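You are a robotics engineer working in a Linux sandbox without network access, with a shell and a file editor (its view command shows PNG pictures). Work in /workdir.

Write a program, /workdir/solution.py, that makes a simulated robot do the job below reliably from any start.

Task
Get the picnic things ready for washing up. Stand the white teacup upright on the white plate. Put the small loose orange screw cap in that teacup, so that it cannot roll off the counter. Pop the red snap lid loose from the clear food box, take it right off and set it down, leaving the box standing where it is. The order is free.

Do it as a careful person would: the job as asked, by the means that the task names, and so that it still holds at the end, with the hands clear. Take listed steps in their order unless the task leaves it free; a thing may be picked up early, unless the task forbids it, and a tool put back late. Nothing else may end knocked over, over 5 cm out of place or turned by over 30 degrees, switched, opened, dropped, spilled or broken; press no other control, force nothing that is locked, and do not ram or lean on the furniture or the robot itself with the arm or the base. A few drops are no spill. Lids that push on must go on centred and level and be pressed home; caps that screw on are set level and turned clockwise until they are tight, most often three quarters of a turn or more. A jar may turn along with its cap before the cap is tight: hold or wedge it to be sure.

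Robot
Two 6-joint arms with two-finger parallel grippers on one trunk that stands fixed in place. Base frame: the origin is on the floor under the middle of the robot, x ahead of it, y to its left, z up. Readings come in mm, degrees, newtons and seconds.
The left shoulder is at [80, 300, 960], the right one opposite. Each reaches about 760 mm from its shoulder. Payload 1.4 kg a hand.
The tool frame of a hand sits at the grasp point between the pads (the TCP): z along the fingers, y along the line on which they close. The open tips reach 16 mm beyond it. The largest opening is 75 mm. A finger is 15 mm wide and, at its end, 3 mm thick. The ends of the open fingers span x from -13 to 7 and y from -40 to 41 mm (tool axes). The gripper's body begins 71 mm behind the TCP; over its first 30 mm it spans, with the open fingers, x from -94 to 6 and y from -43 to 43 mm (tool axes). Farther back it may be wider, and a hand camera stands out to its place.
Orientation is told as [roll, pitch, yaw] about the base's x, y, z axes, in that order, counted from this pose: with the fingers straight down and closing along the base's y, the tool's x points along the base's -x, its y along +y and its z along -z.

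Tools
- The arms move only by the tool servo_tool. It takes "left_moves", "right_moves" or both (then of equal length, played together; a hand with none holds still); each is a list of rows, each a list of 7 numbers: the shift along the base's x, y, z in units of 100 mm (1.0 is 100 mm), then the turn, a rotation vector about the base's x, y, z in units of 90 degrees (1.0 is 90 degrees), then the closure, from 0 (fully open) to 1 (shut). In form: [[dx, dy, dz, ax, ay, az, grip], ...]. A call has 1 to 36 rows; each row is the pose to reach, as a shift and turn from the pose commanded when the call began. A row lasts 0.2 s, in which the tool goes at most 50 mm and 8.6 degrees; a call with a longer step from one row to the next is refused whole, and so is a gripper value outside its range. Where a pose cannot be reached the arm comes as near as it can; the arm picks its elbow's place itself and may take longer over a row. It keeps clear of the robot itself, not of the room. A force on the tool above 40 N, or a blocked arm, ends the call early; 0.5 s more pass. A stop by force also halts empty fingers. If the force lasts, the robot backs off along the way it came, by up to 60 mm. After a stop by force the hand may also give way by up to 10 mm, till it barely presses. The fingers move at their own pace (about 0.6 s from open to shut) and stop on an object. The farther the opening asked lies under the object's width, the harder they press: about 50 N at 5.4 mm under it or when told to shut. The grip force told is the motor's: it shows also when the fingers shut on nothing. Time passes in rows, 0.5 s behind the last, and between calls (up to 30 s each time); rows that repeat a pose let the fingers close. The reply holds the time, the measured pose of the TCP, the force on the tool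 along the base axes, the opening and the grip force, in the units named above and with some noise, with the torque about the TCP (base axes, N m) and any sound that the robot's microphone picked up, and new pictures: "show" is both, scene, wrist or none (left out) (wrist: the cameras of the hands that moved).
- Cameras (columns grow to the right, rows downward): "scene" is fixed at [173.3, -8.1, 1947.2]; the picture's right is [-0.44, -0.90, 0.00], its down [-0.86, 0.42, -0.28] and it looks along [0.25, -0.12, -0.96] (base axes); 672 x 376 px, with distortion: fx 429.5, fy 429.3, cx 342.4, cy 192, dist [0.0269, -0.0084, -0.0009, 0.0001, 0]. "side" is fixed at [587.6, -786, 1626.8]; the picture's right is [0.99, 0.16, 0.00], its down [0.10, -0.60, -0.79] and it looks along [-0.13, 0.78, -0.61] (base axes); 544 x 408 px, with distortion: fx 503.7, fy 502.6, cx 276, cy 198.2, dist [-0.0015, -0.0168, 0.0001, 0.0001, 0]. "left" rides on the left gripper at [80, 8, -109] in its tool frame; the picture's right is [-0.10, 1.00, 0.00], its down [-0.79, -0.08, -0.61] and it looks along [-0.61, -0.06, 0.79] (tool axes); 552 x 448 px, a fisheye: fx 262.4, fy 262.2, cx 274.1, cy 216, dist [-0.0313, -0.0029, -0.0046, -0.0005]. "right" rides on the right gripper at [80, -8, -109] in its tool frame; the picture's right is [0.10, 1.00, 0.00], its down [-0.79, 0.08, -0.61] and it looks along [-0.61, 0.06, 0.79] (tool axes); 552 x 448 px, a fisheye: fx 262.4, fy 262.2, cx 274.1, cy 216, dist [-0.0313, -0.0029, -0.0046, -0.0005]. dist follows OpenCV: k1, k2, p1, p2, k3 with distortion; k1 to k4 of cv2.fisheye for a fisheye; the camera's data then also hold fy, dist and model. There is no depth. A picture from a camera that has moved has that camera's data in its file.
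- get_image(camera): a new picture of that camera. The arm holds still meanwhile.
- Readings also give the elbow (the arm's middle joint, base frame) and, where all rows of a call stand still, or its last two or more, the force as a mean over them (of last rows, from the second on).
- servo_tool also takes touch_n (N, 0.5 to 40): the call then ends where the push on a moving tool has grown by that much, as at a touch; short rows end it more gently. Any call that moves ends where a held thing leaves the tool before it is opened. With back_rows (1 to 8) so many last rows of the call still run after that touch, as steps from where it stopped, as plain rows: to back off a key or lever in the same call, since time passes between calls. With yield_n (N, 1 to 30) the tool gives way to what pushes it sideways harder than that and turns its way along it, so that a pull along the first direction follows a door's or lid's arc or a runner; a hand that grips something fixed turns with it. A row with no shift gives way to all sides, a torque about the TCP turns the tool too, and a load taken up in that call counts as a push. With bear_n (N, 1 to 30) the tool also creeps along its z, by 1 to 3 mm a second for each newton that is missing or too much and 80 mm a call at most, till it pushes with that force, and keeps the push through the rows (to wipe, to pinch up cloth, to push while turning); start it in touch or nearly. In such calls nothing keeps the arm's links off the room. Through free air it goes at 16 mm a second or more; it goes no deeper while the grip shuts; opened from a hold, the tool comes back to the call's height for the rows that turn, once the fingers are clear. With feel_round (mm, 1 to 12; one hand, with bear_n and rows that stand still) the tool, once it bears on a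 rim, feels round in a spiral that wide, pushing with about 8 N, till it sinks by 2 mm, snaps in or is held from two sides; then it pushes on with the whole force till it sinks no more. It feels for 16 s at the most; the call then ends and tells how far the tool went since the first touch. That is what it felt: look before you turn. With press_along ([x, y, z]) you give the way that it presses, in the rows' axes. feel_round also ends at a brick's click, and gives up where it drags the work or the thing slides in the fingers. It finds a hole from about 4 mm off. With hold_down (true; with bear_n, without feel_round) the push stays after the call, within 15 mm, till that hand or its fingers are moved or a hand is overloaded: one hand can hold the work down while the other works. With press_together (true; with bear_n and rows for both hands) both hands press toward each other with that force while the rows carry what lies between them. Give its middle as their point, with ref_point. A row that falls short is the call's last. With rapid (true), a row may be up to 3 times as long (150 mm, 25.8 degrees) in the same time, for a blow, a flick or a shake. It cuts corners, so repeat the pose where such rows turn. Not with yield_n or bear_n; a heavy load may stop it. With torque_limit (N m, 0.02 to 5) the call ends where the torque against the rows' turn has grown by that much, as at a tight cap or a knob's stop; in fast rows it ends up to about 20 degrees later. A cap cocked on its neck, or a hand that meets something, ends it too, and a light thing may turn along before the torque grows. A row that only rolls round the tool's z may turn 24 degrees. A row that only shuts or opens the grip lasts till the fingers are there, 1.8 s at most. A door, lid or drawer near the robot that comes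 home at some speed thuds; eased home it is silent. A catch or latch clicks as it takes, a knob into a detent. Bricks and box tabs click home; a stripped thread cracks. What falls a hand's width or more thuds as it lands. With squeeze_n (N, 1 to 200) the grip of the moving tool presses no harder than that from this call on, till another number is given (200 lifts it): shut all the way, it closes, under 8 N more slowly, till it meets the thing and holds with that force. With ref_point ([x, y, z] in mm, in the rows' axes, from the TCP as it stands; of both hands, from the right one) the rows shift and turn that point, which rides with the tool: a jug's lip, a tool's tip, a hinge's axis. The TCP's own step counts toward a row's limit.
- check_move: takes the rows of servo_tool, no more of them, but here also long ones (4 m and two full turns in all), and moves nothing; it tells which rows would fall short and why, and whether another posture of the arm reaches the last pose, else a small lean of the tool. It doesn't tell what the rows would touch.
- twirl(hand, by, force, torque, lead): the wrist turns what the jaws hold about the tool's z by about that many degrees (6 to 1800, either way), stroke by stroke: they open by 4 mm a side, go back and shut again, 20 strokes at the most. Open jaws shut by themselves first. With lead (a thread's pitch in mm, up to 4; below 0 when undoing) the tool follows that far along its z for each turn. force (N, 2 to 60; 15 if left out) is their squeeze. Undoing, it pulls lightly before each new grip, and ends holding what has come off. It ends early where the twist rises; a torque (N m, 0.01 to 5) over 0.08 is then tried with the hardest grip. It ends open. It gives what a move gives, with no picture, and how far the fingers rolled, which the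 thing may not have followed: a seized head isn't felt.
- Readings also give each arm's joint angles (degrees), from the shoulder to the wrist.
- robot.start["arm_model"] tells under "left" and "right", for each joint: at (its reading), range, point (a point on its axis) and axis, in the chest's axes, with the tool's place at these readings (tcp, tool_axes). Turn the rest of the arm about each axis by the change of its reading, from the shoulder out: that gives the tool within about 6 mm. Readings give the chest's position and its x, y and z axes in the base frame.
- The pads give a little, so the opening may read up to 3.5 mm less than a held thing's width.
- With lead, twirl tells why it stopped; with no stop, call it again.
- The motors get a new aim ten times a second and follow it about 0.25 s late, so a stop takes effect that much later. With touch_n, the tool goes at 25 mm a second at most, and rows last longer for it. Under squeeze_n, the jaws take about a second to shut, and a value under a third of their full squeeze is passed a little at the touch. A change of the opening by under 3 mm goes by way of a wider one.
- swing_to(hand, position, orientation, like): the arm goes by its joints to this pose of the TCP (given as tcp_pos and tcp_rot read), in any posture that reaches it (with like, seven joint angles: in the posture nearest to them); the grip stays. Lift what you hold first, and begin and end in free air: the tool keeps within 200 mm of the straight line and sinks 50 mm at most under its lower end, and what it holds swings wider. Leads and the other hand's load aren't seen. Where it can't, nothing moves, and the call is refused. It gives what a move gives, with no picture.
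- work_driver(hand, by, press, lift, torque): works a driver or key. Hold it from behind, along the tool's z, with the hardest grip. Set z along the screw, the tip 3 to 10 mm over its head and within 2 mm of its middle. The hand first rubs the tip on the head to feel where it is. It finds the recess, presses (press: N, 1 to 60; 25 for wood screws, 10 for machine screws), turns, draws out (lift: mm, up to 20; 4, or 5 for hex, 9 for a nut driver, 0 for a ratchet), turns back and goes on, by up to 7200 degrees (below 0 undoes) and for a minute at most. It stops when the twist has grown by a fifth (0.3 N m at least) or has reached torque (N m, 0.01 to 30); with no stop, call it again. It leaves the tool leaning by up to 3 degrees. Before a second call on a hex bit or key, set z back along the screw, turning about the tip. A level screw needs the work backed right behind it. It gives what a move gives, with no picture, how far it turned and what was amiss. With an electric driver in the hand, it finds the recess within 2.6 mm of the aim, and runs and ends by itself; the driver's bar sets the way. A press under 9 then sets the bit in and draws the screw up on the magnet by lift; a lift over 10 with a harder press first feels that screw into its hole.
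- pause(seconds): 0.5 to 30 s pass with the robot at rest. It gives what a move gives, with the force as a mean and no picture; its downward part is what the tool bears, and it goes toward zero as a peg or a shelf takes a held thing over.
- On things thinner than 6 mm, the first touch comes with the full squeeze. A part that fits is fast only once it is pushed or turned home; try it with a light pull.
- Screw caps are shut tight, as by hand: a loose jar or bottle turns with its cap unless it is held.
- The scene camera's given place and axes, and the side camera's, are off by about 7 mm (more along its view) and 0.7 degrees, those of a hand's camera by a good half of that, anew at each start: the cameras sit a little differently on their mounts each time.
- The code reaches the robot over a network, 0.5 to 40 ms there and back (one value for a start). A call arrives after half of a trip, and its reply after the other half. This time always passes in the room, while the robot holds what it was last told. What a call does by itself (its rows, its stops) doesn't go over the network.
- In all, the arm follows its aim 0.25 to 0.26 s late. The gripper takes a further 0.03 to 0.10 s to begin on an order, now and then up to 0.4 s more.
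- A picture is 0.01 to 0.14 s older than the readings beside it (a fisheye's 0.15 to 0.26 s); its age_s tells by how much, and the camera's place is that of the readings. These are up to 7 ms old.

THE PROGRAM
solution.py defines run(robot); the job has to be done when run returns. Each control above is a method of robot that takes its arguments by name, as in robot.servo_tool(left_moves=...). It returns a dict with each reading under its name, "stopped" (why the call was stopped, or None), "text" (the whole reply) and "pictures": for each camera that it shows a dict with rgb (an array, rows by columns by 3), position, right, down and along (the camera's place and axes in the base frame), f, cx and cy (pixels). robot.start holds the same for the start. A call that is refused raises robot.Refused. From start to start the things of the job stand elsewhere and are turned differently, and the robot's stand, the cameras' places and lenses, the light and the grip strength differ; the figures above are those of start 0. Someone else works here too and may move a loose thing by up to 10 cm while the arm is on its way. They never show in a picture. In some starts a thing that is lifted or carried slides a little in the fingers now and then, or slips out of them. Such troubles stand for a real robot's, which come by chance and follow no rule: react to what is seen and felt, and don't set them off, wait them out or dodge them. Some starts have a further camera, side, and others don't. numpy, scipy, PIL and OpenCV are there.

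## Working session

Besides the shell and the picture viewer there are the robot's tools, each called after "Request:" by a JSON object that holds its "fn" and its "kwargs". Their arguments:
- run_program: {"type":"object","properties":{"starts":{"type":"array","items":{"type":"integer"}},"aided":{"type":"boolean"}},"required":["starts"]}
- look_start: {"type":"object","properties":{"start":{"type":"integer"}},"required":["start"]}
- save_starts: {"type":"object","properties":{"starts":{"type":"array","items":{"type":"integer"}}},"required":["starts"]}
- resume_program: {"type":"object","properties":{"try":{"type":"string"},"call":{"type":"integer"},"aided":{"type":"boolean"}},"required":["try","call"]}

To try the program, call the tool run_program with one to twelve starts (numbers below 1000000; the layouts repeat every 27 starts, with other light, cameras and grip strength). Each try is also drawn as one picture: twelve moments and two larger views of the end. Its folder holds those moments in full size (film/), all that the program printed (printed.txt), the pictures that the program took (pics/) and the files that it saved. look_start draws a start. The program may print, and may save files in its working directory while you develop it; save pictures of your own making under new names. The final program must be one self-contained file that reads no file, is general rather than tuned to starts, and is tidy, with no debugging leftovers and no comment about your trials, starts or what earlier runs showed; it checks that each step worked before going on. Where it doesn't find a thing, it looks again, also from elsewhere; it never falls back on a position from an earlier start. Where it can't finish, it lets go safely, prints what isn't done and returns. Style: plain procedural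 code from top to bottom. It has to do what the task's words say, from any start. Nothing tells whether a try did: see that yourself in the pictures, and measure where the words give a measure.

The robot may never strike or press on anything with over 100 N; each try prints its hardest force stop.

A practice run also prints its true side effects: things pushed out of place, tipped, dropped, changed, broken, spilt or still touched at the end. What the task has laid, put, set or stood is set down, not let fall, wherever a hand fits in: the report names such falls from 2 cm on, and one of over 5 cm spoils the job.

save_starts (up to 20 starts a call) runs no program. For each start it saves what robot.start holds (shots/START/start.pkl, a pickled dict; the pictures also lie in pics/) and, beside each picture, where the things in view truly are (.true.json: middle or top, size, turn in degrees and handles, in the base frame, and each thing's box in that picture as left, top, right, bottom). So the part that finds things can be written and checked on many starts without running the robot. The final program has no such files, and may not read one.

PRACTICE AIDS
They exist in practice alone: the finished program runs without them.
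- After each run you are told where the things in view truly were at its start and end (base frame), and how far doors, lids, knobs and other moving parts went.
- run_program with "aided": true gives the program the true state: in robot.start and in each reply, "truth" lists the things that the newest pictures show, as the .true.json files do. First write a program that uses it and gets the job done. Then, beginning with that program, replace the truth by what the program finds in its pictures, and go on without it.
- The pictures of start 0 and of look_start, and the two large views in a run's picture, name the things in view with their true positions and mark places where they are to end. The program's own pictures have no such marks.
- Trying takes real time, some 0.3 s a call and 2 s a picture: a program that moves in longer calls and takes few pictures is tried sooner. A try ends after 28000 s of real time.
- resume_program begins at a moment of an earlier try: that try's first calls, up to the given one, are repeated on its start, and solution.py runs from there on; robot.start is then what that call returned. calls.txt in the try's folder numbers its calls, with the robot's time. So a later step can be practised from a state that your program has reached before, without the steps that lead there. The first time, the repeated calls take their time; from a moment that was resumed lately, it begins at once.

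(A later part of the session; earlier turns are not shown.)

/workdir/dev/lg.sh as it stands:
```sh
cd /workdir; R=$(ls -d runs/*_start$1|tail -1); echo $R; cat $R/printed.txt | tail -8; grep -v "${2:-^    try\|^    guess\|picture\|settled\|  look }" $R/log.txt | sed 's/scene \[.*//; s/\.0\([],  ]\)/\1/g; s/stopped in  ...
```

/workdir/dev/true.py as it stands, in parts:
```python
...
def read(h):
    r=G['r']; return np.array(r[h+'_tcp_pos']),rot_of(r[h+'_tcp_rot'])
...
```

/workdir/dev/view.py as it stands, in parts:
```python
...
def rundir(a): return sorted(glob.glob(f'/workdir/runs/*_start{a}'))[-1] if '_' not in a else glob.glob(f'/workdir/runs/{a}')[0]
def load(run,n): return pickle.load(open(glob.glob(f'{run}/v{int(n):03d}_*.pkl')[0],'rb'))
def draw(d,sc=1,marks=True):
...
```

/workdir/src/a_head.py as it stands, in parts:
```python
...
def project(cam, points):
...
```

```bash
cd /workdir && cat src/f_steps.py
```

```text
# ---------------------------------------------------------------- keeping track of the things

def tell_truth(why):  # DEV
    names = {"cup": "teacup", "plate": "side plate", "cap": "orange bottle cap", "box": "food box", "lid": "lid"}  # DEV
    names = {k: v for k, v in names.items() if k in S.get("focus", names)}  # DEV
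    out = []  # DEV
    for key, name in names.items():  # DEV
        for t in S.get("truth") or []:  # DEV
            if t["name"] == name and t["centre"][0] < 850:  # DEV
                c = np.array(t["centre"]) - (12.5 * heading(t["yaw"]) if key == "cup" else 0)  # DEV
                out += [key, c, t["yaw"], t["tilt"]]  # DEV
    if out: log("  TRUE", why, *out)  # DEV
# DEV
# DEV
def views_of(near):
    """Pictures in which to seek a thing: from above first, then from the hands."""
    yield S["overview"]
    for spot in ([] if near is None else [near]) + [[500, -150], [500, 200], [520, 20], [480, -330]]:
        hand = "left" if spot[1] > 0 else "right"
        azimuth = bearing(np.asarray(spot[:2]) - ARM_BASE[hand][:2])
        out = np.clip(gap(spot[:2], ARM_BASE[hand][:2]) - 60, 300, 480)
        go_over(hand, (ARM_BASE[hand] + out * heading(azimuth) + 110 * UP, attitude(azimuth, max(15, (out - 290) / 5))))
        yield look(hand)


def on_plate(place):
    return "plate" in S["places"] and gap(place, S["places"]["plate"]) < PLATE_RADIUS - 15


def box_under(lid):
    return np.r_[lid[:2], COUNTER, lid[3]]


def find_in(cam, thing):
    """The place of a thing in a picture, or None. The box is found by its lid."""
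    if thing == "box":
        place = find(cam, "lid", COUNTER + LID_SEAT)
        return None if place is None else box_under(place)
    place = find(cam, thing, COUNTER + (LID_FLAPS if thing == "lid" else 0))
    if thing == "cup" and place is None and "plate" in S["places"] and cam is S["overview"]:
        return find_cup_on_plate(cam, S["places"]["plate"])
    if thing in ("cup", "cap") and place is not None and on_plate(place):
        return find(cam, thing, COUNTER + PLATE_FLOOR)
    return place


def seek(thing):
    for cam in views_of(S["places"].get(thing)):
        place = find_in(cam, thing)
        if place is not None:
            S["places"][thing] = place
            log("  found", thing, place)  # DEV
            return place
    raise RuntimeError(f"the {thing} was not found")


def others_moved(above, thing):
    """Whether any other thing shows at a new place from above. One that the arm hides keeps its place."""
    moved = False
    for other, before in S["places"].items():
        if other != thing and not (other in ("box", "lid") and S["box_open"]):
            place = find_in(above, other)
            if place is not None and 18 < gap(place, before) < 130:
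                S["places"][other], moved = place, True
                log("  MOVED", other, before, place)  # DEV
    return moved


def still_there(hand, thing, reach=10):
    """Look at a thing from near by, and note its place. Tells whether all was where expected."""
    cam, above, before = look(hand), look_from_above(), S["places"][thing]
    quiet = not others_moved(above, thing)
    if thing == "box":
        seated = np.r_[before + [0, 0, LID_SEAT, 0], 0, 0]
        S["riding"], share = fit_outline(cam, "lid", seated, reach, STANDING if S["latched"] else ASKEW)
        place = box_under(S["riding"])
        log("  riding", S["riding"])  # DEV
    else:
        place, share = fit_outline(cam, thing, before, reach)
    log("  check", thing, place, "off", (place - before), "share", round(share * 100))  # DEV
    tell_truth("check")  # DEV
    if share > 0.35 and gap(place, before) < reach:
        S["places"][thing] = place
        return quiet
    for view in (cam, above):
        place = find_in(view, thing)
        log("  REFOUND", thing, place)  # DEV
        if place is not None and gap(place, before) < 160:
            S["places"][thing] = place
            return False
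    raise RuntimeError(f"the {thing} is no longer where it was")


def check_hold(hand, thing):
    if opening(hand) < LEAST_HOLD[thing]:
        S["load"].pop(hand, None)
        raise RuntimeError(f"the {thing} is not between the fingers")


# ---------------------------------------------------------------- the cap

def take_cap(hand):
    for _ in range(4):
        planned = S["places"]["cap"]
        plan = plan_cap_grip(hand, planned)
        if plan is None:
            raise RuntimeError("no room to grip the cap")
        _, above, grip, width = plan
        S["closure"][hand] = 1 - width / FULL_OPENING
        go_over(hand, above)
        if not still_there(hand, "cap"):
            continue
        straight(hand, shifted(grip, (S["places"]["cap"] - planned)[:3] + 16 * UP - 4 * grip[1][:, 2]))
        if still_there(hand, "cap"):
            break
        straight(hand, above)
    else:
        raise RuntimeError("the cap does not stay put")
    grip = shifted(grip, (S["places"]["cap"] - planned)[:3])
    straight(hand, grip, speed=8)
    settle(hand, grip, 2, tries=2)
    set_fingers(hand, 0, squeeze_n=25)
    check_hold(hand, "cap")
    keep_hold(hand, "cap", S["places"]["cap"])
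    straight(hand, shifted(grip, 18 * UP))
    check_hold(hand, "cap")


def pass_cap(giver, taker):
    """Move the cap to where the other hand can take it."""
    log("PASS")  # DEV
    for spot in meeting_spots("cap", 55)[:60:3]:
        setting = plan_cap_grip(giver, spot)
        if setting and plan_cap_grip(taker, spot):
            break
    else:
        raise RuntimeError("no place for the cap that both hands reach")
    take_cap(giver)
    _, above, grip, width = setting
    travel(giver, joints_for(giver, shifted(grip, 20 * UP)))
    check_hold(giver, "cap")
    look(giver)
    down = pose_with(S["load"][giver].mean(0), spot[:3] + CAP_HEIGHT / 2 * UP, grip[1])
    straight(giver, down, speed=8)
    let_go(giver, width)
    S["places"]["cap"] = spot
    straight(giver, above)


def put_cap_in_cup():
    seek("plate")
    cup, cap = seek("cup"), seek("cap")
    if gap(cap, cup) < CUP_RADIUS + 25 and cap_in_cup(S["overview"], cup):
        return
    trial = pose_with(CAP_GRIP, 10 * UP, attitude(0, 30))
    load = (shape_of("cap")[::4] - trial[0]) @ trial[1]
    grips = {hand: plan_cap_grip(hand, cap) for hand in HANDS}
    drops = {hand: (plan_cap_release(hand, cup, load) or [np.inf])[0] for hand in HANDS}
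    hand = min(HANDS, key=lambda h: drops[h] + (0 if grips[h] else 6))
    log("CAP", hand, drops, {h: g and round(g[0]) for h, g in grips.items()})  # DEV
    if drops[hand] == np.inf or not any(grips.values()):
        raise RuntimeError("the cap or the cup is out of reach")
    if grips[hand] is None:
        pass_cap(OTHER[hand], hand)
    take_cap(hand)
    for _ in range(4):
        planned = S["places"]["cup"]
        plan = plan_cap_release(hand, planned, S["load"][hand])
        if plan is None:
            raise RuntimeError("the cup is out of reach")
        log("  release", plan[0], plan[1][0], plan[2][0])  # DEV
        travel(hand, joints_for(hand, shifted(plan[1], 12 * UP)))
        check_hold(hand, "cap")
        if not still_there(hand, "cup"):
            continue
        above = shifted(plan[1], (S["places"]["cup"] - planned)[:3])
        straight(hand, above)
        settle(hand, above)
        if still_there(hand, "cup", 6):
            break
    else:
        raise RuntimeError("the cup does not stay put")
    above, within = (shifted(pose, (S["places"]["cup"] - planned)[:3]) for pose in plan[1:])
    straight(hand, within, speed=10)
    settle(hand, within, 2, tries=1)
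    check_hold(hand, "cap")
    let_go(hand, opening(hand) + 8)
    straight(hand, above, shifted(above, 12 * UP))
    S["done"]["cap"] = cap_in_cup(look(hand), S["places"]["cup"])
    tell_truth("released")  # DEV


# ---------------------------------------------------------------- the cup

def carry(hand, goal):
    """Take what the hand holds level to this pose, on an arc about the arm's base."""
    start = true_pose(hand)
    ends = [(azimuth_to(hand, p[0]), gap(p[0], ARM_BASE[hand]), p[0][2]) for p in (start, goal)]
    change = turn_between(start[1], goal[1])
    way = [(np.r_[ARM_BASE[hand][:2], z] + out * heading(azimuth), turn(s * change) @ start[1])
           for s, (azimuth, out, z) in zip(np.linspace(0, 1, 9)[1:], np.linspace(*ends, 9)[1:])]
    straight(hand, *way, speed=30)


def take_cup(goal):
    """Pinch the cup's wall so that it can be set down at the goal. Tells the hand, its tilt and side."""
    for _ in range(4):
        plan = plan_cup_move(S["places"]["cup"], goal)
        log("CUP", *plan)  # DEV
        if plan[0] == np.inf:
            raise RuntimeError("the cup or its goal is out of reach")
        _, hand, azimuth, tilt, side = plan
        S["closure"][hand] = 1 - CUP_OPEN / FULL_OPENING
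        go_over(hand, shifted(cup_grip(S["places"]["cup"], azimuth, tilt, side), 55 * UP))
        if still_there(hand, "cup"):
            straight(hand, shifted(cup_grip(S["places"]["cup"], azimuth, tilt, side), 37 * UP))
            if still_there(hand, "cup"):
                break
    else:
        raise RuntimeError("the cup does not stay put")
    grip = cup_grip(S["places"]["cup"], azimuth, tilt, side)
    straight(hand, grip, speed=10)
    settle(hand, grip, 2, tries=2)
    set_fingers(hand, 0, squeeze_n=200)
    check_hold(hand, "cup")
    keep_hold(hand, "cup", S["places"]["cup"])
    lifted = shifted(grip, CUP_LIFT * UP)
    straight(hand, lifted, speed=10)
    settle(hand, lifted, 5, tries=1)
    check_hold(hand, "cup")
    return hand, tilt, side


def cup_sag(hand):
    """How far the held cup has slid down in the pinch."""
    cam, (place, rot) = look(hand), true_pose(hand)
    foot = place + rot @ S["load"][hand][:12].mean(0)
    fits = [fit_outline(cam, "cup", np.r_[foot - sag * UP, 0, 0, 0], 8, HANGING) for sag in (0, 9, 18)]
    cup, share = max(fits, key=lambda fit: fit[1])
    log("  SAG", cup - np.r_[foot, 0, 0, 0], share * 100, foot)  # DEV
    tell_truth("sag")  # DEV
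    return max(foot[2] - cup[2], 0) if share > 0.35 else 0


def move_cup(spot=None):
    """Stand the cup on the plate, or at a spot of the counter."""
    def goal():
        return S["places"]["plate"] + [0, 0, PLATE_FLOOR, 0] if spot is None else spot
    hand, tilt, side = take_cup(goal())
    sag = cup_sag(hand)
    if sag > 9 and S["tries"]["cup"] < 3:
        thing, place, pose = S["taken"][hand]
        S["taken"][hand] = thing, place, shifted(pose, (sag - 3) * UP)
        raise RuntimeError("the cup has slid down in the fingers")
    for _ in range(4):
        cost, azimuth, place = plan_cup_setting(hand, goal(), tilt, side)
        if cost == np.inf:
            raise RuntimeError("the plate is out of reach with this grip")
        down = shifted(cup_grip(place, azimuth, tilt, side), sag * UP)
        carry(hand, shifted(down, (COUNTER + CUP_LIFT - place[2]) * UP))
        check_hold(hand, "cup")
        if spot is not None or still_there(hand, "plate", 12):
            break
    else:
        raise RuntimeError("the plate does not stay put")
    straight(hand, shifted(down, 10 * UP), shifted(down, -(6 + sag / 3) * UP), speed=7)
    look(hand)  # DEV
    tell_truth("down")  # DEV
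    let_go(hand, CUP_OPEN)
    S["places"]["cup"] = place
    straight(hand, shifted(down, 48 * UP))
    look(hand)  # DEV
    tell_truth("set")  # DEV


def put_cup_on_plate():
    plate, cup = seek("plate"), seek("cup")
    if cup_stands_on_plate():
        S["done"]["cup"] = True
    elif plan_cup_move(cup, plate + [0, 0, PLATE_FLOOR, 0])[0] < 76 or S["cup_passed"]:
        move_cup()
    else:
        S["cup_passed"] = True
        move_cup(meeting_spots("cup", 72)[0])


def cup_stands_on_plate():
    return gap(S["places"]["cup"], S["places"]["plate"]) < 38


# ---------------------------------------------------------------- the lid

def tips_of(pose):
    return pose[0] + pose[1] @ FINGERTIP


def lever(hand, pivot):
    """Rock the hand a step upright about its fingertips, steering these toward the pivot."""
    mend = np.clip([0.3, 0.3, 0.6] * (pivot - tips_of(true_pose(hand))), -2.5, [2.5, 2.5, 1.5])
    tips = tips_of(S["aim"][hand]) + mend
    tips[2] = max(tips[2], tips_of(S["read"][hand])[2] - 12)
    rocked = pose_with(FINGERTIP, tips, S["aim"][hand][1] @ about(1, -2))
    return send(hand, [forward(hand, np.clip(inverse(hand, rocked), *JOINT_STOPS))] * 2)


def lever_lid(hand):
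    """The fingertips hold the box by its wall while the fingers' edges lever the lid's end up."""
    set_fingers(hand, LEAST_HOLD["box"] - 3, squeeze_n=6)
    check_hold(hand, "box")
    # The box tapers away from the fingers; with no more than this left to close they cannot shoot it out.
    narrowest = opening(hand) - 6
    set_fingers(hand, narrowest, squeeze_n=25)
    # The box's end is let rise a little. After the pop the lid has to go higher, or it snaps on again.
    start, steps_loose = tips_of(true_pose(hand)), 0
    tell_tips(hand)  # DEV
    for _ in range(14):
        high = steps_loose > 0 and tips_of(true_pose(hand))[2] > start[2] + 5.5
        if high or steps_loose == 4 or opening(hand) < narrowest + 1:
            break
        steps_loose += not S["latched"]
        if not lever(hand, start + (2.5 if S["latched"] else 6) * UP):
            break
    log("  POPPED", _, S["latched"], opening(hand), tips_of(true_pose(hand)) - start)  # DEV


def tell_tips(hand):  # DEV
    t = [t for t in S.get("truth") or [] if t["name"] == "food box"]  # DEV
    p, r = true_pose(hand)  # DEV
    log("  TIPS", (p + r @ FINGERTIP - S["places"]["box"][:3]), "open", opening(hand), *(["box", t[0]["centre"], t[0]["yaw"], t[0]["tilt"]] if t else []))  # DEV
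# DEV
# DEV
def pop_lid(hand):
    S["closure"][hand] = 0
    for _ in range(4):
        go_over(hand, box_approach(S["places"]["box"])[0])
        if still_there(hand, "box", 15):
            break
    else:
        raise RuntimeError("the box does not stay put")
    way = box_approach(S["places"]["box"])
    log("POP")  # DEV
    try:
        for stage, speed in enumerate((15, 12, 8, 4), 1):
            straight(hand, way[stage], speed=speed)
            if stage > 2:
                settle(hand, way[stage], 1.5, tries=2)
            if stage == 2:
                look(hand)
        follow(hand, [read_joints(hand)])
        lever_lid(hand)
    finally:
        let_go(hand, FULL_OPENING)
        straight(hand, *way[stage - 1::-1], speed=12)
    still_there(hand, "box", 15)
    if S["latched"]:
        raise RuntimeError("the lid is still on fast")


def face_lid(hand):
    """See from the front how the loose lid rides on the box: level, or askew with one end on the rim."""
    S["closure"][hand] = 1 - LID_OPEN / FULL_OPENING
    for _ in range(4):
        go_over(hand, shifted(lid_pinch(S["places"]["box"] + [0, 0, LID_SEAT, 0], 85, 70), 35 * UP))
        if still_there(hand, "box", 15):
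            return S["riding"] if abs(S["riding"][4:]).max() > 1.6 else S["riding"][:4]
    raise RuntimeError("the box does not stay put")


def reach_for_rim(hand, lid, depth):
    """Bring the open fingers round the lid's rim, guided by pictures. Tells the lid's place."""
    first = lid
    for stand_off, speed in ((18, 15), (4, 8), (0, 4), (0, 4)):
        pose = lid_pinch(lid, depth + stand_off)
        straight(hand, pose, speed=speed)
        if not stand_off:
            settle(hand, pose, 0.8)
        cam = look(hand)
        lid, share = fit_outline(cam, "lid", lid, 7, ASKEW if len(lid) > 4 else RAISED)
        miss = (true_pose(hand)[0] - lid_pinch(lid, depth)[0]) @ about(2, box_axis(lid) - 90)
        log("  rim", lid, share * 100, "miss", miss)  # DEV
        if share < 0.5 or gap(lid, first) > 9 or abs(lid[3] - first[3]) > 6:
            raise RuntimeError("the lid is no longer where it was")
        if abs(miss[0]) < 1 and abs(miss[2]) < 2.5:
            break
    return lid, cam


def take_lid(hand):
    """Pinch the loose lid's rim and lift it clear of the box. Tells where the lid was."""
    lid, depth, box_lifts = face_lid(hand), PINCH_DEPTH, 0
    for _ in range(5):
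        lid, cam = reach_for_rim(hand, lid, depth)
        box = S["places"]["box"] = box_under(lid)
        standing, grip = box_foot_height(cam, box), true_pose(hand)
        for squeeze in (8, 30):
            set_fingers(hand, 0, squeeze_n=squeeze)
        if S["latched"]:
            raise RuntimeError("the lid snapped on again")
        if opening(hand) < LEAST_HOLD["lid"]:
            depth -= 1.4
        else:
            keep_hold(hand, "lid", lid)
            straight(hand, shifted(grip, LID_LIFT * UP), speed=6)
            settle(hand, shifted(grip, LID_LIFT * UP), 4, tries=2)
            risen = box_foot_height(look(hand), box) - standing
            log("  foot", standing, risen, "lift", true_pose(hand)[0] - grip[0], opening(hand))  # DEV
            tell_truth("lifted")  # DEV
            check_hold(hand, "lid")
            if risen < 7:
                return lid[:4]
            box_lifts += 1
            if box_lifts == 2:
                S["latched"] = True
                raise RuntimeError("the box comes up with the lid")
            straight(hand, grip, speed=5)
            depth += 1.4
        let_go(hand, LID_OPEN)
        straight(hand, lid_pinch(lid, depth + 22), speed=8)
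        lid = face_lid(hand)
    raise RuntimeError("the fingers get no hold on the lid alone")


def set_lid_down(hand, spot):
    down = lid_setting(spot)
    ahead, lifted = heading(box_axis(spot) - 90), true_pose(hand)
    log("  spot", spot, joints_for(hand, down))  # DEV
    straight(hand, shifted(lifted, (down[0] - lifted[0]) @ ahead * ahead), shifted(down, 28 * UP))
    check_hold(hand, "lid")
    look(hand)
    tell_truth("near")  # DEV
    straight(hand, down, speed=6)
    look(hand)  # DEV
    tell_truth("down")  # DEV
    let_go(hand, 26)
    S["places"]["lid"] = spot + [0, 0, LID_FLAPS, 0]
    straight(hand, shifted(down, -22 * ahead), shifted(down, -22 * ahead + 50 * UP), speed=10)


def lid_lies_clear():
    return room_to("box", S["places"]["box"], at_place(shape_of("lid"), S["places"]["lid"])).min() > -8


def take_lid_off():
    hand = "right"
    S["focus"] = "box lid"  # DEV
    if S["box_open"]:
        seek("lid")
        if not lid_lies_clear():
            raise RuntimeError("the lid lies against the box")
        S["done"]["lid"] = True
        return
    seek("box")
    plan_lid_setting(S["places"]["box"])
    if S["latched"]:
        pop_lid(hand)
    lid = take_lid(hand)
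    S["box_open"] = True
    set_lid_down(hand, plan_lid_setting(lid))
```

```bash
cd /workdir && sh dev/lg.sh 97 "^    try\|^    guess\|picture\|settled\|  look " 220 | head -230
```

```text
runs/052_start97
Trouble: the cap or the cup is out of reach.
Trouble: the cap or the cup is out of reach.
Trouble: the cap or the cup is out of reach.
Trouble: the cap or the cup is out of reach.
Trouble: the lid is still on fast.
Trouble: the lid is still on fast.
   travel left lift 0 spare 71.4 to [42, 2, 91, 82, 90, 0]
      l t 3.1 [250.1, 466, 1025.6] open 75 F [2, 2.6, 1.6]  
   travel right lift 0 spare 72.3 to [-42, 2, 91, 82, 90, 0]
      r t 5.6 [240.7, -462, 1023] open 75.2 F [0.3, 0, 1.4]  
  survey plate [614.2, -113.7, 914, 0]
  survey cup [472.4, 66.6, 914, -176]
  survey cap [458.7, -345.8, 914, 0]
  survey box [575.8, -353.9, 914, 88.5]
  orange 0.0
  TRUE survey cup [476.5, 68.4, 945] -178 0 plate [620, -110, 924] -90 0 cap [467, -342, 922] 17 0 box [580, -350, 944] -90 0 lid [580, -350, 973] -90 0
STATE {'cap': False, 'cup': np.False_, 'lid': False}
  found plate [614.2, -113.7, 914, 0]
  found cup [472.4, 66.6, 914, -176]
  found cap [458.7, -345.8, 914, 0]
CAP right {'left': 8, 'right': 10} {'left': None, 'right': 15}
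   travel right lift 0 spare 15.1 to [-7, 22.7, 73.9, 64.5, 91.6, 0.3]
      r t 9.8 [454.7, -348.3, 987.1] open 46 F [-3.5, 1.1, -1.5]  
  check cap [459.1, -344.6, 914, 0] off [0.4, 1.2, 0, 0] share 100
  TRUE check cup [476.5, 68.4, 945] -178 0 plate [620, -110, 924] -90 0 cap [467, -342, 922] 17 0 box [580, -350, 944] -90 0 lid [580, -350, 973] -90 0
      r t 12.2 [459.1, -344.1, 952] open 46 F [-1.1, 0.4, 2.2]  
  check cap [459.5, -344.7, 914, 0] off [0.4, -0.1, 0, 0] share 100
  TRUE check cup [476.5, 68.4, 945] -178 0 plate [620, -110, 924] -90 0 cap [467, -342, 922] 17 0 box [580, -350, 944] -90 0 lid [580, -350, 973] -90 0
      r t 14.6 [458.2, -344.6, 929.6] open 46 F [0.3, 0.2, 2]  
      r t 15.5 [458, -344.6, 929.7] open 46 F [-5.1, 0.1, -0.8]  
      r t 16.4 [458.8, -344.8, 930.1] open 46 F [-4.3, 0.5, -2]  
      r t 19.6 [460.3, -346, 931.9] open 25.4 F [1.3, -0.7, 0.9]  
      r t 20.9 [458.8, -345.3, 946.2] open 25.4 F [1.1, -0.5, -2.2]  
  release 10 [466.3, 59.4, 1011.6] [480.4, 72, 949.6]
   travel right lift 13 spare 3 to [41.9, 42.4, 39.5, 59, 91.1, -0]
      r t 25.8 [462.6, 55.8, 1055.7] open 25.4 F [2.8, 3.3, 3.5]  
      r t 27.1 [464.3, 59, 1028.5] open 25.4 F [2, -1, 0.2]  
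  check cup [470.5, 65.5, 914, -176] off [-2, -1.1, 0, 0] share 81
  TRUE check cup [476.5, 68.4, 945] -178 0 plate [620, -110, 924] -90 0 cap [469, 63, 1019] 69 20 box [580, -350, 944] -90 0 lid [580, -350, 973] -90 0
      r t 28.9 [463.8, 58.5, 1001.8] open 25.4 F [6, 5.6, 3.3]  
      r t 30 [464.7, 59.5, 1015] open 25.4 F [6, 5.1, 3.1]  
      r t 31.1 [462.9, 57.6, 1012.8] open 25.4 F [2, 2.1, 2.1]  
      r t 32.1 [463.8, 58.1, 1013.7] open 25.4 F [-7, -5.3, -4.9]  
  check cup [470.5, 65, 914, -176] off [0, -0.4, 0, 0] share 68
  TRUE check cup [476.5, 68.4, 945] -178 0 plate [620, -110, 924] -90 0 cap [471, 64, 1007] 70 21 box [580, -350, 944] -90 0 lid [580, -350, 973] -90 0
      r t 35.5 [477.6, 71.5, 948.1] open 25.4 F [-4.2, -2.3, -1.5]  
      r t 36.6 [478, 71.2, 950.5] open 25.4 F [-4.8, -3.5, -2.9]  
      r t 38 [478.2, 71.1, 950.7] open 33.5 F [0.6, 0.5, -0.2]  
      r t 40.5 [465, 58, 1023.4] open 33.5 F [-8.7, -8, -6.6]  
  orange 256.5
  TRUE released cup [476.5, 68.4, 945] -178 0 plate [620, -110, 924] -90 0 cap [486, 76, 933] 70 21 box [580, -350, 944] -90 0 lid [580, -350, 973] -90 0
   travel right lift 0 spare 6 to [-42, 2, 91, 82, 90, 0]
      r t 45.2 [282.4, -454.9, 1025.6] open 33.5 F [5, -1.8, 2.6]  
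      r t 46.8 [239.8, -462.6, 1026.4] open 33.5 F [2.8, -0.8, 2]  
  survey plate [613.3, -114, 914, 0]
  survey cup [471.7, 66.3, 914, -176]
  survey cap [478.9, 75, 914, 0]
  survey box [574.2, -354.3, 914, 88.1]
  orange 9.0
  TRUE survey cup [476.5, 68.4, 945] -178 0 plate [620, -110, 924] -90 0 cap [486, 76, 933] 70 21 box [580, -350, 944] -90 0 lid [580, -350, 973] -90 0
STATE {'cap': False, 'cup': np.False_, 'lid': False}
  found plate [613.3, -114, 914, 0]
  found cup [471.7, 66.3, 914, -176]
  found cap [478.9, 75, 914, 0]
  orange 9.0
CAP left {'left': 8, 'right': 10} {'left': None, 'right': None}
TROUBLE the cap or the cup is out of reach
  survey plate [613.2, -114, 914, 0]
  survey cup [471.7, 66.4, 914, -176]
  survey cap [479, 75, 914, 0]
  survey box [574.2, -354.3, 914, 87.9]
  orange 11.2
  TRUE survey cup [476.5, 68.4, 945] -178 0 plate [620, -110, 924] -90 0 cap [486, 76, 933] 70 21 box [580, -350, 944] -90 0 lid [580, -350, 973] -90 0
STATE {'cap': False, 'cup': np.False_, 'lid': False}
  found plate [613.2, -114, 914, 0]
  found cup [471.7, 66.4, 914, -176]
  found cap [479, 75, 914, 0]
  orange 11.2
CAP left {'left': 8, 'right': 10} {'left': None, 'right': None}
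TROUBLE the cap or the cup is out of reach
  survey plate [613.3, -114, 914, 0]
  survey cup [471.7, 66.4, 914, -176]
  survey cap [479, 75, 914, 0]
  survey box [574.8, -354.3, 914, 88.3]
  orange 15.8
  TRUE survey cup [476.5, 68.4, 945] -178 0 plate [620, -110, 924] -90 0 cap [486, 76, 933] 70 21 box [580, -350, 944] -90 0 lid [580, -350, 973] -90 0
STATE {'cap': False, 'cup': np.False_, 'lid': False}
  found plate [613.3, -114, 914, 0]
  found cup [471.7, 66.4, 914, -176]
  found cap [479, 75, 914, 0]
  orange 15.8
CAP left {'left': 8, 'right': 10} {'left': None, 'right': None}
TROUBLE the cap or the cup is out of reach
  survey plate [613.2, -114, 914, 0]
  survey cup [471.8, 66.5, 914, -176]
  survey cap [478.9, 75, 914, 0]
  survey box [574.4, -354.4, 914, 88.1]
  orange 11.2
  TRUE survey cup [476.5, 68.4, 945] -178 0 plate [620, -110, 924] -90 0 cap [486, 76, 933] 70 21 box [580, -350, 944] -90 0 lid [580, -350, 973] -90 0
STATE {'cap': False, 'cup': np.False_, 'lid': False}
  found plate [613.2, -114, 914, 0]
  found cup [471.8, 66.5, 914, -176]
  found cap [478.9, 75, 914, 0]
  orange 11.2
CAP left {'left': 8, 'right': 10} {'left': None, 'right': None}
TROUBLE the cap or the cup is out of reach
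  survey plate [613.3, -114, 914, 0]
  survey cup [471.8, 66.4, 914, -176]
  survey cap [479.1, 75, 914, 0]
  survey box [574.3, -354.4, 914, 88]
  orange 4.5
  TRUE survey cup [476.5, 68.4, 945] -178 0 plate [620, -110, 924] -90 0 cap [486, 76, 933] 70 21 box [580, -350, 944] -90 0 lid [580, -350, 973] -90 0
STATE {'cap': False, 'cup': np.False_, 'lid': False}
  found plate [613.3, -114, 914, 0]
  found cup [471.8, 66.4, 914, -176]
CUP 40.7 right 41.7 38 -1
   travel right lift 0 spare 0.6 to [34.3, 43.9, 40.2, 54.3, 102.4, 1]
      r t 57.4 [517.3, -6.6, 1018.9] open 32.2 F [5.7, 3.2, 3.3]  
      r t 58.9 [504.9, 35.7, 1018.3] open 32.2 F [-5.9, -5, -3.8]  
  check cup [470.5, 66.1, 914, -176] off [-1.3, -0.3, 0, 0] share 76
  TRUE check cup [476.5, 68.4, 945] -178 0 plate [620, -110, 924] -90 0 cap [486, 76, 933] 70 21 box [580, -350, 944] -90 0 lid [580, -350, 973] -90 0
      r t 60.7 [500, 39.9, 993.2] open 32.2 F [7.1, 4.3, 2.4]  
  check cup [469.3, 65.9, 914, -176] off [-1.1, -0.2, 0, 0] share 65
  TRUE check cup [476.5, 68.4, 945] -178 0 plate [620, -110, 924] -90 0 cap [486, 76, 933] 70 21 box [580, -350, 944] -90 0 lid [580, -350, 973] -90 0
      r t 63 [499, 39.4, 959.8] open 32.2 F [6.3, 2.8, 0.8]  
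      r t 65.1 [499, 39.6, 959.8] open 5.1 F [4.6, 2.7, 1]  
      r t 67.5 [495, 36.9, 998.5] open 5.1 F [-5.2, -4.6, -4.4]  
      r t 68.4 [497.6, 37.9, 999.5] open 5.1 F [-6.3, -5, -5.3]  
  SAG [-0, 0, 7, 0, 0, -2.1] 41.5 [468.5, 63.5, 953.1]
  TRUE sag cup [479.4, 70.7, 986] 174 3 plate [620, -110, 924] -90 0 cap [486, 76, 971] 49 3 box [580, -350, 944] -90 0 lid [580, -350, 973] -90 0
      r t 72 [609.1, -156.1, 1001.9] open 5.1 F [2.7, 1.6, -0.2]  
  check plate [613.4, -115.8, 914, 0] off [0.1, -1.8, 0, 0] share 76
  TRUE check cup [615, -111.7, 989] 136 4 plate [620, -110, 924] -90 0 cap [624, -112, 974] 11 4 box [580, -350, 944] -90 0 lid [580, -350, 973] -90 0
      r t 75.2 [614.2, -156.2, 965.1] open 5.1 F [8.4, 2.6, 2.4]  
  TRUE down cup [622.8, -112.8, 953] 135 4 plate [620, -110, 924] -90 0 cap [631, -113, 937] 10 4 box [580, -350, 944] -90 0 lid [580, -350, 973] -90 0
      r t 76.7 [615.8, -156, 966.2] open 31.9 F [5.3, 1.4, 0.8]  
      r t 78.9 [612.3, -157, 1022.3] open 31.9 F [-10.6, -2, -4.6]  
  TRUE set cup [624.5, -112.1, 951] 133 0 plate [620, -110, 924] -90 0 cap [632, -113, 935] 8 0 box [580, -350, 944] -90 0 lid [580, -350, 973] -90 0
   travel right lift 4 spare 3 to [-42, 2, 91, 82, 90, 0]
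      r t 83.7 [235.9, -457.7, 1033.3] open 31.9 F [-0.6, 1.9, -0.6]  
      r t 84.8 [237.4, -460.2, 1025] open 31.9 F [-1.5, 1.9, 0.3]  
  survey plate [612.9, -114.4, 914, 0]
  cup on plate 13.355072 [0, 0, 9]
  survey cup [612.9, -114.4, 923, 0]
  survey cap [625.3, -117.9, 923, 0]
  survey box [574, -354.7, 914, 88]
  orange 510.8
  TRUE survey cup [624.5, -112.1, 951] 133 0 plate [620, -110, 924] -90 0 cap [632, -113, 935] 8 0 box [580, -350, 944] -90 0 lid [580, -350, 973] -90 0
STATE {'cap': True, 'cup': np.True_, 'lid': False}
  found box [574, -354.7, 914, 88]
  way 26.5 4.9
   travel right lift 0 spare 3 to [-37.1, 45.4, 51.7, 76.1, 134.3, -94.5]
      r t 90.1 [527.5, -470.5, 1003.4] open 75 F [-8, 7.2, -2.7]  
      r t 91 [528.7, -470.3, 1003.5] open 75 F [-4.1, 3.5, -2.1]  
  riding [571.1, -354.3, 965, 90.1, 0, 0]
  check box [571.1, -354.3, 914, 90.1] off [-2.9, 0.4, 0, 2.1] share 88
  TRUE check box [580, -350, 944] -90 0 lid [580, -350, 973] -90 0
  way 29.5 6.6
POP
      r t 93.7 [536.4, -454.8, 952.6] open 75 F [-5.3, 4.8, -1.6]  
      r t 95.1 [544.2, -438.5, 941.4] open 75 F [-1.7, 0.8, 0.9]  
      r t 97.2 [552.9, -424.7, 939.9] open 75 F [5.7, -4.9, -0.3]  
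      r t 98.1 [553, -425, 943.8] open 75 F [5.9, -6, 1]  
      r t 99.8 [556.8, -418.4, 941] open 75 F [6, -5.7, 0.2]  
      r t 100.8 [557.1, -418.6, 948.3] open 75 F [5.4, -5, 1.1]  
      r t 101.7 [556.7, -417.8, 948.9] open 75 F [-4, 0.9, -0.7]  
      r t 102.6 [556.8, -418, 947.8] open 75 F [2.2, -3.1, 1.3]  
      r t 104 [557.2, -417.3, 949.7] open 70.2 F [-6.1, 3.9, 0.9]  
      r t 105.1 [558.2, -416.9, 948.7] open 67.3 F [-4.6, 3.4, -0.9]  
  TIPS [-6, -50.4, 30.1] open 67.3 box [587, -346, 945] -95 0
      r t 106 [558.4, -416.1, 949.6] open 67.2 F [-0.5, -0.2, -0.8]  
      r t 107.5 [558.1, -415.3, 952.4] open 66.8 F [3.1, -2.4, 0.2]  
      r t 108.4 [556.5, -416.1, 952.3] open 65.9 F [-5.9, 4, -2.1]  
      r t 109.3 [557.7, -415.3, 956.5] open 65.7 F [-7.5, 4.2, -2.4]  
      r t 110.9 [555.7, -416.5, 947.6] open 66.6 F [4.8, -2.5, 0.2] stopped in row 2 (right hand): the held thing left the tool; the commanded pose is now the measured one
  POPPED 4 True 66.6 [-3.1, -0.4, -3.5]
      r t 112.2 [555.3, -416.1, 947.5] open 74.8 F [-2.6, 1.9, -1.7]  
      r t 116.3 [526, -466.1, 999.9] open 74.8 F [4.5, -4.1, 0.6]  
  riding [578, -347.2, 965, 85.3, 0, 0]
  check box [578, -347.2, 914, 85.3] off [6.9, 7.1, 0, -4.7] share 76
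  TRUE check box [587, -342, 944] -95 0 lid [587, -342, 973] -95 0
TROUBLE the lid is still on fast
      r t 119.8 [558.8, -489.9, 1051.8] open 74.8 F [5, -3.6, 1]  
   travel right lift 0 spare 19.4 to [-42, 2, 91, 82, 90, 0]
      r t 124.3 [241.9, -461.6, 1026.6] open 74.8 F [0.9, -0.6, 1.2]  
      r t 125.1 [241.9, -461.7, 1026.5] open 74.8 F [2.6, -1.5, 0.9]  
  survey plate [613.1, -114.5, 914, 0]
  cup on plate 13.600705 [0, 0, 9]
  survey cup [613.1, -114.5, 923, 0]
  survey cap [625.3, -117.9, 923, 0]
  survey box [581.7, -346.6, 914, 84.4]
  orange 513.0
  TRUE survey cup [624.5, -112.1, 951] 133 0 plate [620, -110, 924] -90 0 cap [632, -113, 935] 8 0 box [587, -342, 944] -95 0 lid [587, -342, 973] -95 0
STATE {'cap': True, 'cup': np.True_, 'lid': False}
  found box [581.7, -346.6, 914, 84.4]
  way 23.5 6.5
   travel right lift 0 spare 3 to [-36, 47.7, 46.9, 79.8, 133.6, -92.3]
      r t 130.4 [531.7, -464.1, 1003.7] open 74.8 F [-6.5, 5.8, -2.5]  
      r t 131.3 [532.9, -463.3, 1002.2] open 74.8 F [-5.9, 5, -2]  
  riding [578, -346.2, 965, 85.4, 0, 0]
  check box [578, -346.2, 914, 85.4] off [-3.7, 0.4, 0, 1] share 85
  TRUE check box [587, -342, 944] -95 0 lid [587, -342, 973] -95 0
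  way 23.5 5.6
POP
      r t 134 [540.8, -448.5, 953.4] open 74.8 F [0.9, -0.6, 1]  
      r t 135.3 [548.5, -431.2, 940.8] open 74.8 F [2.6, -2.5, 1.4]  
      r t 137.4 [556.8, -415.5, 939.8] open 74.8 F [9, -6.4, 0.4]  
      r t 138.4 [556.6, -416.3, 944.6] open 74.8 F [6.1, -5, -0.3]  
      r t 140.1 [560.2, -409.7, 944] open 74.8 F [6.2, -4.7, 1.9]  
      r t 141 [560.2, -409.7, 944] open 74.8 F [5.3, -4.3, 0.4]  
      r t 142.6 [560.3, -409.5, 944.1] open 68.6 F [4.1, -4.1, 0]  
      r t 143.7 [560.3, -409.5, 944.2] open 68 F [4.6, -4.2, -0.6]  
  TIPS [-11, -50.9, 25.4] open 68 box [586, -341, 944] -95 0
      r t 144.6 [560.1, -408.6, 944.8] open 67.9 F [-0.5, 0, -2.4]  
      r t 145.5 [560.2, -408, 945.8] open 67.9 F [-0.6, -0.6, -2.5]  
      r t 147 [560.1, -408, 950.3] open 68 F [2.1, -1.2, -1.5]  
      r t 147.9 [559.4, -408.8, 953.2] open 68 F [-1.9, 1, -0.3]  
      r t 149.3 [560, -408.1, 950.4] open 66.5 F [7.1, -4.5, 0.7]  
      r t 150.8 [559.6, -408.1, 952.2] open 65.2 F [-0.6, -0.6, -1.3]  
      r t 151.7 [560.5, -407.8, 955.1] open 65 F [3.3, -2.3, 1]  
      r t 152.6 [559.8, -408.2, 954.2] open 63.8 F [-4, 0.9, -1.7]  
      r t 153.9 [559.5, -409.1, 951.9] open 67.1 F [2.2, -0.8, 1.5] stopped in row 2 (right hand): the held thing left the tool; the commanded pose is now the measured one
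  POPPED 8 True 67.1 [-1.6, -1.4, 3.9]
      r t 155 [559, -408.6, 950.9] open 74.8 F [-2.4, 0.9, -1.8]  
      r t 159.5 [530.2, -459, 997.2] open 74.8 F [1.1, 0.2, -2.6]  
  riding [579.1, -338.5, 965, 86.5, 0, 0]
  check box [579.1, -338.5, 914, 86.5] off [1.1, 7.7, 0, 1.1] share 79
  TRUE check box [587, -333, 944] -94 0 lid [587, -333, 973] -94 0
TROUBLE the lid is still on fast
```

```bash
cd /workdir && ls runs/052_start97 | head -80; cat dev/view.py; cat dev/lib.py; sh dev/lg.sh 97 "^    try\|^    guess\|picture\|settled\|  look " 220 | tail -n +231 | head -100
```

```text
calls.txt
film
film.png
joints.txt
log.txt
pics
printed.txt
solution.py
v001_scene.pkl
v002_right.pkl
v003_scene.pkl
v004_right.pkl
v005_scene.pkl
v006_right.pkl
v007_scene.pkl
v008_right.pkl
v009_scene.pkl
v010_right.pkl
v011_scene.pkl
v012_scene.pkl
v013_scene.pkl
v014_scene.pkl
v015_scene.pkl
v016_right.pkl
v017_scene.pkl
v018_right.pkl
v019_scene.pkl
v020_right.pkl
v021_right.pkl
v022_scene.pkl
v023_right.pkl
v024_right.pkl
v025_scene.pkl
v026_right.pkl
v027_scene.pkl
v028_right.pkl
v029_right.pkl
v030_scene.pkl
v031_scene.pkl
v032_right.pkl
v033_scene.pkl
v034_right.pkl
v035_right.pkl
v036_scene.pkl
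v037_scene.pkl
v038_right.pkl
v039_scene.pkl
v040_right.pkl
v041_right.pkl
v042_scene.pkl
v043_right.pkl
v044_scene.pkl
v045_right.pkl
v046_right.pkl
v047_right.pkl
v048_right.pkl
v049_right.pkl
v050_right.pkl
v051_scene.pkl
# view.py start(or run prefix) numbers cols scale
exec(open('/workdir/dev/lib.py').read())
def rundir(a): return sorted(glob.glob(f'/workdir/runs/*_start{a}'))[-1] if '_' not in a else glob.glob(f'/workdir/runs/{a}')[0]
def load(run,n): return pickle.load(open(glob.glob(f'{run}/v{int(n):03d}_*.pkl')[0],'rb'))
def draw(d,sc=1,marks=True):
    c=d['cam'];im=cv2.resize(c['rgb'][:,:,::-1],None,fx=sc,fy=sc,interpolation=cv2.INTER_CUBIC)
    for th,p in d['places'].items() if marks else ():
        if th=='box':th,p='lid',p+[0,0,LID_SEAT,0]
        if (p[:3]-c['position'])@axes(c)[2]<5:continue
        for u in project(c,outline(c,at_place(shape_of(th),p))[0]):cv2.circle(im,tuple(((u+.5)*sc).astype(int)),1,(0,255,0),-1)
    if 'fingers' in c:
        if marks:cv2.drawContours(im,cv2.findContours(cv2.resize(c['fingers'],None,fx=sc,fy=sc),0,1)[0],-1,(255,128,0),1)
        im=im[::-1,::-1].copy()
    else:
        u,v=(project(c,np.array([560,0,930.]))*sc).astype(int);im=np.pad(im,((600,600),(600,600),(0,0)));H,W=int(448*sc),int(552*sc)
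        im=cv2.resize(im[600+v-H//3:600+v+H//3,600+u-W//3:600+u+W//3],(W,H),interpolation=cv2.INTER_CUBIC)
    return im
def sheet(ims,cols):
    while len(ims)%cols:ims.append(ims[0]*0)
    ims=[cv2.resize(i,ims[0].shape[1::-1]) for i in ims]
    cv2.imwrite('/workdir/dev/a.png',np.vstack([np.hstack(ims[i:i+cols]) for i in range(0,len(ims),cols)]))
if __name__=='__main__':
    ims=[]
    for spec in sys.argv[1].split('+'):
        a,ns=spec.split(':')
        for n in ns.split(','):
            im=draw(load(rundir(a),n),float(sys.argv[3]) if len(sys.argv)>3 else 1,len(sys.argv)<5);cv2.putText(im,f'{a}:{n}',(3,14),0,.5,(0,255,255),1);ims.append(im)
    sheet(ims,int(sys.argv[2]))
import os,glob,json,time,sys
os.chdir('/tmp')
for f in sorted(glob.glob('/workdir/src/*.py')):exec(compile(open(f).read(),f,'exec'))
np.set_printoptions(suppress=True,linewidth=200,precision=2)
LOG=sys.stdout
def shot(s): return pickle.load(open(f'/workdir/shots/{s}/start.pkl','rb'))
def truths(s):
    T={}
    for f in glob.glob(f'/workdir/shots/{s}/pics/*.true.json'):
        for t in json.load(open(f))['things']:
            if t['name']!='lid' or t['centre'][0]<800:T[t['name']]=t
    T.setdefault('lid',dict(centre=[580,-150,973],yaw=-90));return T
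      r t 163.2 [571, -488.4, 1049.8] open 74.8 F [2.2, -0.5, -2.3]  
   travel right lift 0 spare 17.1 to [-42, 2, 91, 82, 90, 0]
      r t 167.7 [240.7, -460.2, 1024.9] open 74.8 F [3.8, -3.1, 3.2]  
      r t 168.4 [240.6, -460.3, 1024.9] open 74.8 F [3.4, -1.6, 1.6]  
  survey plate [613.8, -114.1, 914, 0]
  cup on plate 13.277912 [0, 0, 9]
  survey cup [613.8, -114.1, 923, 0]
  survey cap [626.3, -117.4, 923, 0]
  survey box [583.1, -337.5, 914, 86.9]
  orange 513.0
  TRUE survey cup [624.5, -112.1, 951] 133 0 plate [620, -110, 924] -90 0 cap [632, -113, 935] 8 0 box [587, -333, 944] -94 0 lid [587, -333, 973] -94 0
STATE {'cap': True, 'cup': np.True_, 'lid': False}
  found box [583.1, -337.5, 914, 86.9]
  way 25.5 6.7
   travel right lift 0 spare 3 to [-34.9, 47.2, 47.8, 78.9, 133.4, -93.3]
      r t 173.8 [532.8, -453.8, 1006.5] open 74.8 F [-7.5, 5.6, -1.6]  
      r t 174.7 [533.7, -454.2, 1004.7] open 74.8 F [-6.1, 4.8, -1.6]  
  riding [579.3, -337.7, 965, 86.5, 0, 0]
  check box [579.3, -337.7, 914, 86.5] off [-3.8, -0.2, 0, -0.4] share 84
  TRUE check box [587, -333, 944] -94 0 lid [587, -333, 973] -94 0
  way 23.5 5.4
POP
      r t 177.4 [545.1, -438.9, 953.3] open 74.8 F [-2.6, 2.1, 0.1]  
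      r t 178.7 [550.2, -423, 946.4] open 74.8 F [-9, 5.6, -2.1]  
      r t 180.8 [557.9, -407.6, 940.3] open 74.8 F [2.3, -2.4, -1.4]  
      r t 181.8 [558.2, -407.2, 942.4] open 74.8 F [-1.1, 0.3, -2.3]  
      r t 182.7 [558.9, -407.7, 945.9] open 74.8 F [2.6, -2.3, -0.4]  
      r t 184.7 [562.4, -400.5, 940.7] open 74.8 F [1.7, -2.8, -0.1]  
      r t 185.6 [562.5, -400.6, 942.4] open 74.8 F [-1.4, 1.5, -1.2]  
      r t 186.5 [563, -401.2, 946.1] open 74.8 F [-6.3, 3.4, -1.4]  
      r t 187.4 [562.1, -400.6, 946.4] open 74.8 F [-5.5, 2.9, -0.2]  
      r t 189.5 [562.9, -400.5, 947.8] open 69.3 F [-3.6, 2.4, 0.3]  
      r t 190.6 [563, -400.7, 948.2] open 68.9 F [1.8, -2.8, 1.9]  
  TIPS [-10, -50.5, 29.5] open 68.9 box [587, -332, 944] -94 0
      r t 191.5 [562.7, -400.7, 950.3] open 68.4 F [-6.7, 4.3, -1.5]  heard: pop
      r t 193 [562.9, -400.6, 949.2] open 68 F [4.1, -3.4, 0.7]  
      r t 194.4 [561.9, -400.5, 953] open 67.3 F [-0.7, -0.6, 0]  
      r t 195.8 [562, -400.4, 955.1] open 66.8 F [-6.2, 3.3, -1.9]  
      r t 197.3 [562.1, -399.8, 957.9] open 66.3 F [-7.4, 3.2, -1.6]  
  POPPED 5 False 66.3 [-1.3, -0.1, 7.5]
      r t 198.6 [562.4, -400, 958.3] open 75 F [-6.8, 2.1, -2.4]  
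      r t 202.5 [533.7, -448.6, 994.6] open 75 F [1.8, -1.2, -1.5]  
  riding [578.6, -334.5, 969.7, 86.9, 2, -0.4]
  check box [578.6, -334.5, 914, 86.9] off [-0.7, 3.2, 0, 0.4] share 73
  TRUE check box [587, -329, 944] -93 0 lid [587, -329, 975] -93 0
   travel right lift 8 spare 3 to [-14.9, -11.8, 141.2, -23, 101.6, -85.3]
      r t 207.8 [478.1, -333.1, 1025.1] open 49.5 F [-2.1, -0.6, 2.8]  
      r t 208.7 [479, -333.3, 1020.3] open 49.5 F [-1.1, 0, 0.9]  
  riding [578.4, -331.8, 966.6, 87.3, -0.2, 0.6]
  check box [578.4, -331.8, 914, 87.3] off [-0.2, 2.7, 0, 0.4] share 91
  TRUE check box [587, -329, 944] -93 0 lid [587, -329, 975] -93 0
      r t 210.9 [501.8, -331.6, 985.7] open 49.5 F [-1, -0.8, 1.6]  
  rim [578.8, -330.9, 966.6, 86.1] 87.5 miss [-19.4, -2.5, -0.7]
      r t 212.7 [515.7, -329.5, 986.5] open 49.5 F [-3.8, 0.2, 1.1]  
  rim [578.8, -330.9, 966.7, 87.1] 91.7 miss [-5.3, 1.3, -0.9]
      r t 214.3 [521.4, -329.8, 989.1] open 49.5 F [-3.5, 1, 0.2]  
      r t 215.2 [521.9, -329.3, 987.3] open 49.5 F [-2.2, 2.2, -1.8]  
      r t 216.2 [521.5, -331.4, 987.2] open 49.5 F [1.9, 0.2, -1]  
  rim [578.7, -331.3, 966.7, 87.4] 87.5 miss [0.5, 1, -1.3]
      r t 220.7 [520.9, -330.7, 984.5] open 16.1 F [2.2, -0.3, -0.3]  
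      r t 222.7 [520.9, -330.7, 984.4] open 16.2 F [1.9, -0.4, 0.6]  
      r t 225.4 [522.3, -331.7, 1009.7] open 16.2 F [0.9, 0.4, -3.2]  
  foot 4 1 lift [-0, -1.5, 23.5] 16.2
  TRUE lifted box [587, -329, 944] -93 0 lid [589, -331, 1004] -94 4
  spot [460, -350, 914, 87.4] [-25.6, -14.2, 163, -38.4, 112.1, -80.3]
      r t 230.4 [404, -350.2, 970.6] open 16.2 F [-0.7, 2.9, -0.5]  
  TRUE near box [587, -329, 944] -93 0 lid [469, -348, 950] -93 18
      r t 233.1 [407.4, -351.2, 954.8] open 16.2 F [0, 2.1, 3.5]  
  TRUE down box [587, -329, 944] -93 0 lid [474, -348, 939] -92 15
      r t 235.1 [408.7, -350.6, 956.6] open 25.8 F [0.5, 1.5, 1.1]  
      r t 239 [381.1, -350.4, 988.6] open 25.8 F [0.3, 1.3, -3]  
   travel right lift 4 spare 6.4 to [-42, 2, 91, 82, 90, 0]
      r t 243.6 [240.8, -460.9, 1029.3] open 25.8 F [-1.6, 3.5, -2.1]  
      r t 244.5 [240.9, -461.4, 1027.7] open 25.8 F [-0.7, 2, -2]  
  survey plate [614.7, -114, 914, 0]
  cup on plate 13.193138 [0, 0, 9]
  survey cup [614.7, -114, 923, 0]
  survey cap [627, -117.3, 923, 0]
  survey lid [465.2, -353.7, 918, 85.5]
  orange 519.8
  TRUE survey cup [624.5, -112.1, 951] 133 0 plate [620, -110, 924] -90 0 cap [632, -113, 935] 8 0 box [587, -329, 944] -93 0 lid [471, -349, 927] -92 3
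STATE {'cap': True, 'cup': np.True_, 'lid': np.True_}
```

```bash
cd /workdir && cat > /tmp/v.py <<'E'
exec(open('/workdir/dev/view.py').read().split("if __name__")[0])
r=rundir('97')
ims=[]
for n in (11,25):
    d=load(r,n);c=d['cam'];p=d['places'].get('cup')
    ctr=np.array([472,66,976.]) if n==11 else np.array([613,-114,985.])
    u,v=project(c,ctr).astype(int)
    im=c['rgb'][v-30:v+30,u-30:u+30,::-1]
    ims.append(cv2.resize(im,None,fx=8,fy=8,interpolation=cv2.INTER_NEAREST))
    print(c['rgb'][v-12:v+12:2,u-12:u+12:2].reshape(-1,3)[np.argsort(-(c['rgb'][v-12:v+12:2,u-12:u+12:2].reshape(-1,3).astype(float)@[1,0,-1]))[:12]])
d=load(r,10);ims.append(cv2.resize(draw(d,1,False),(480,480)))
cv2.imwrite('/workdir/dev/a.png',np.hstack(ims))
E
python3 /tmp/v.py
```

```text
[[224 142 105]
 [223 144 107]
 [225 145 110]
 [220 140 105]
 [225 146 110]
 [223 144 109]
 [222 146 114]
 [213 139 106]
 [220 147 114]
 [212 139 107]
 [222 153 123]
 [224 155 126]]
[[195  91  32]
 [194  91  33]
 [189  86  28]
 [191  89  32]
 [188  90  38]
 [185  88  36]
 [185  90  38]
 [182  86  35]
 [191  97  47]
 [176  90  44]
 [187 102  57]
 [178  98  56]]
```

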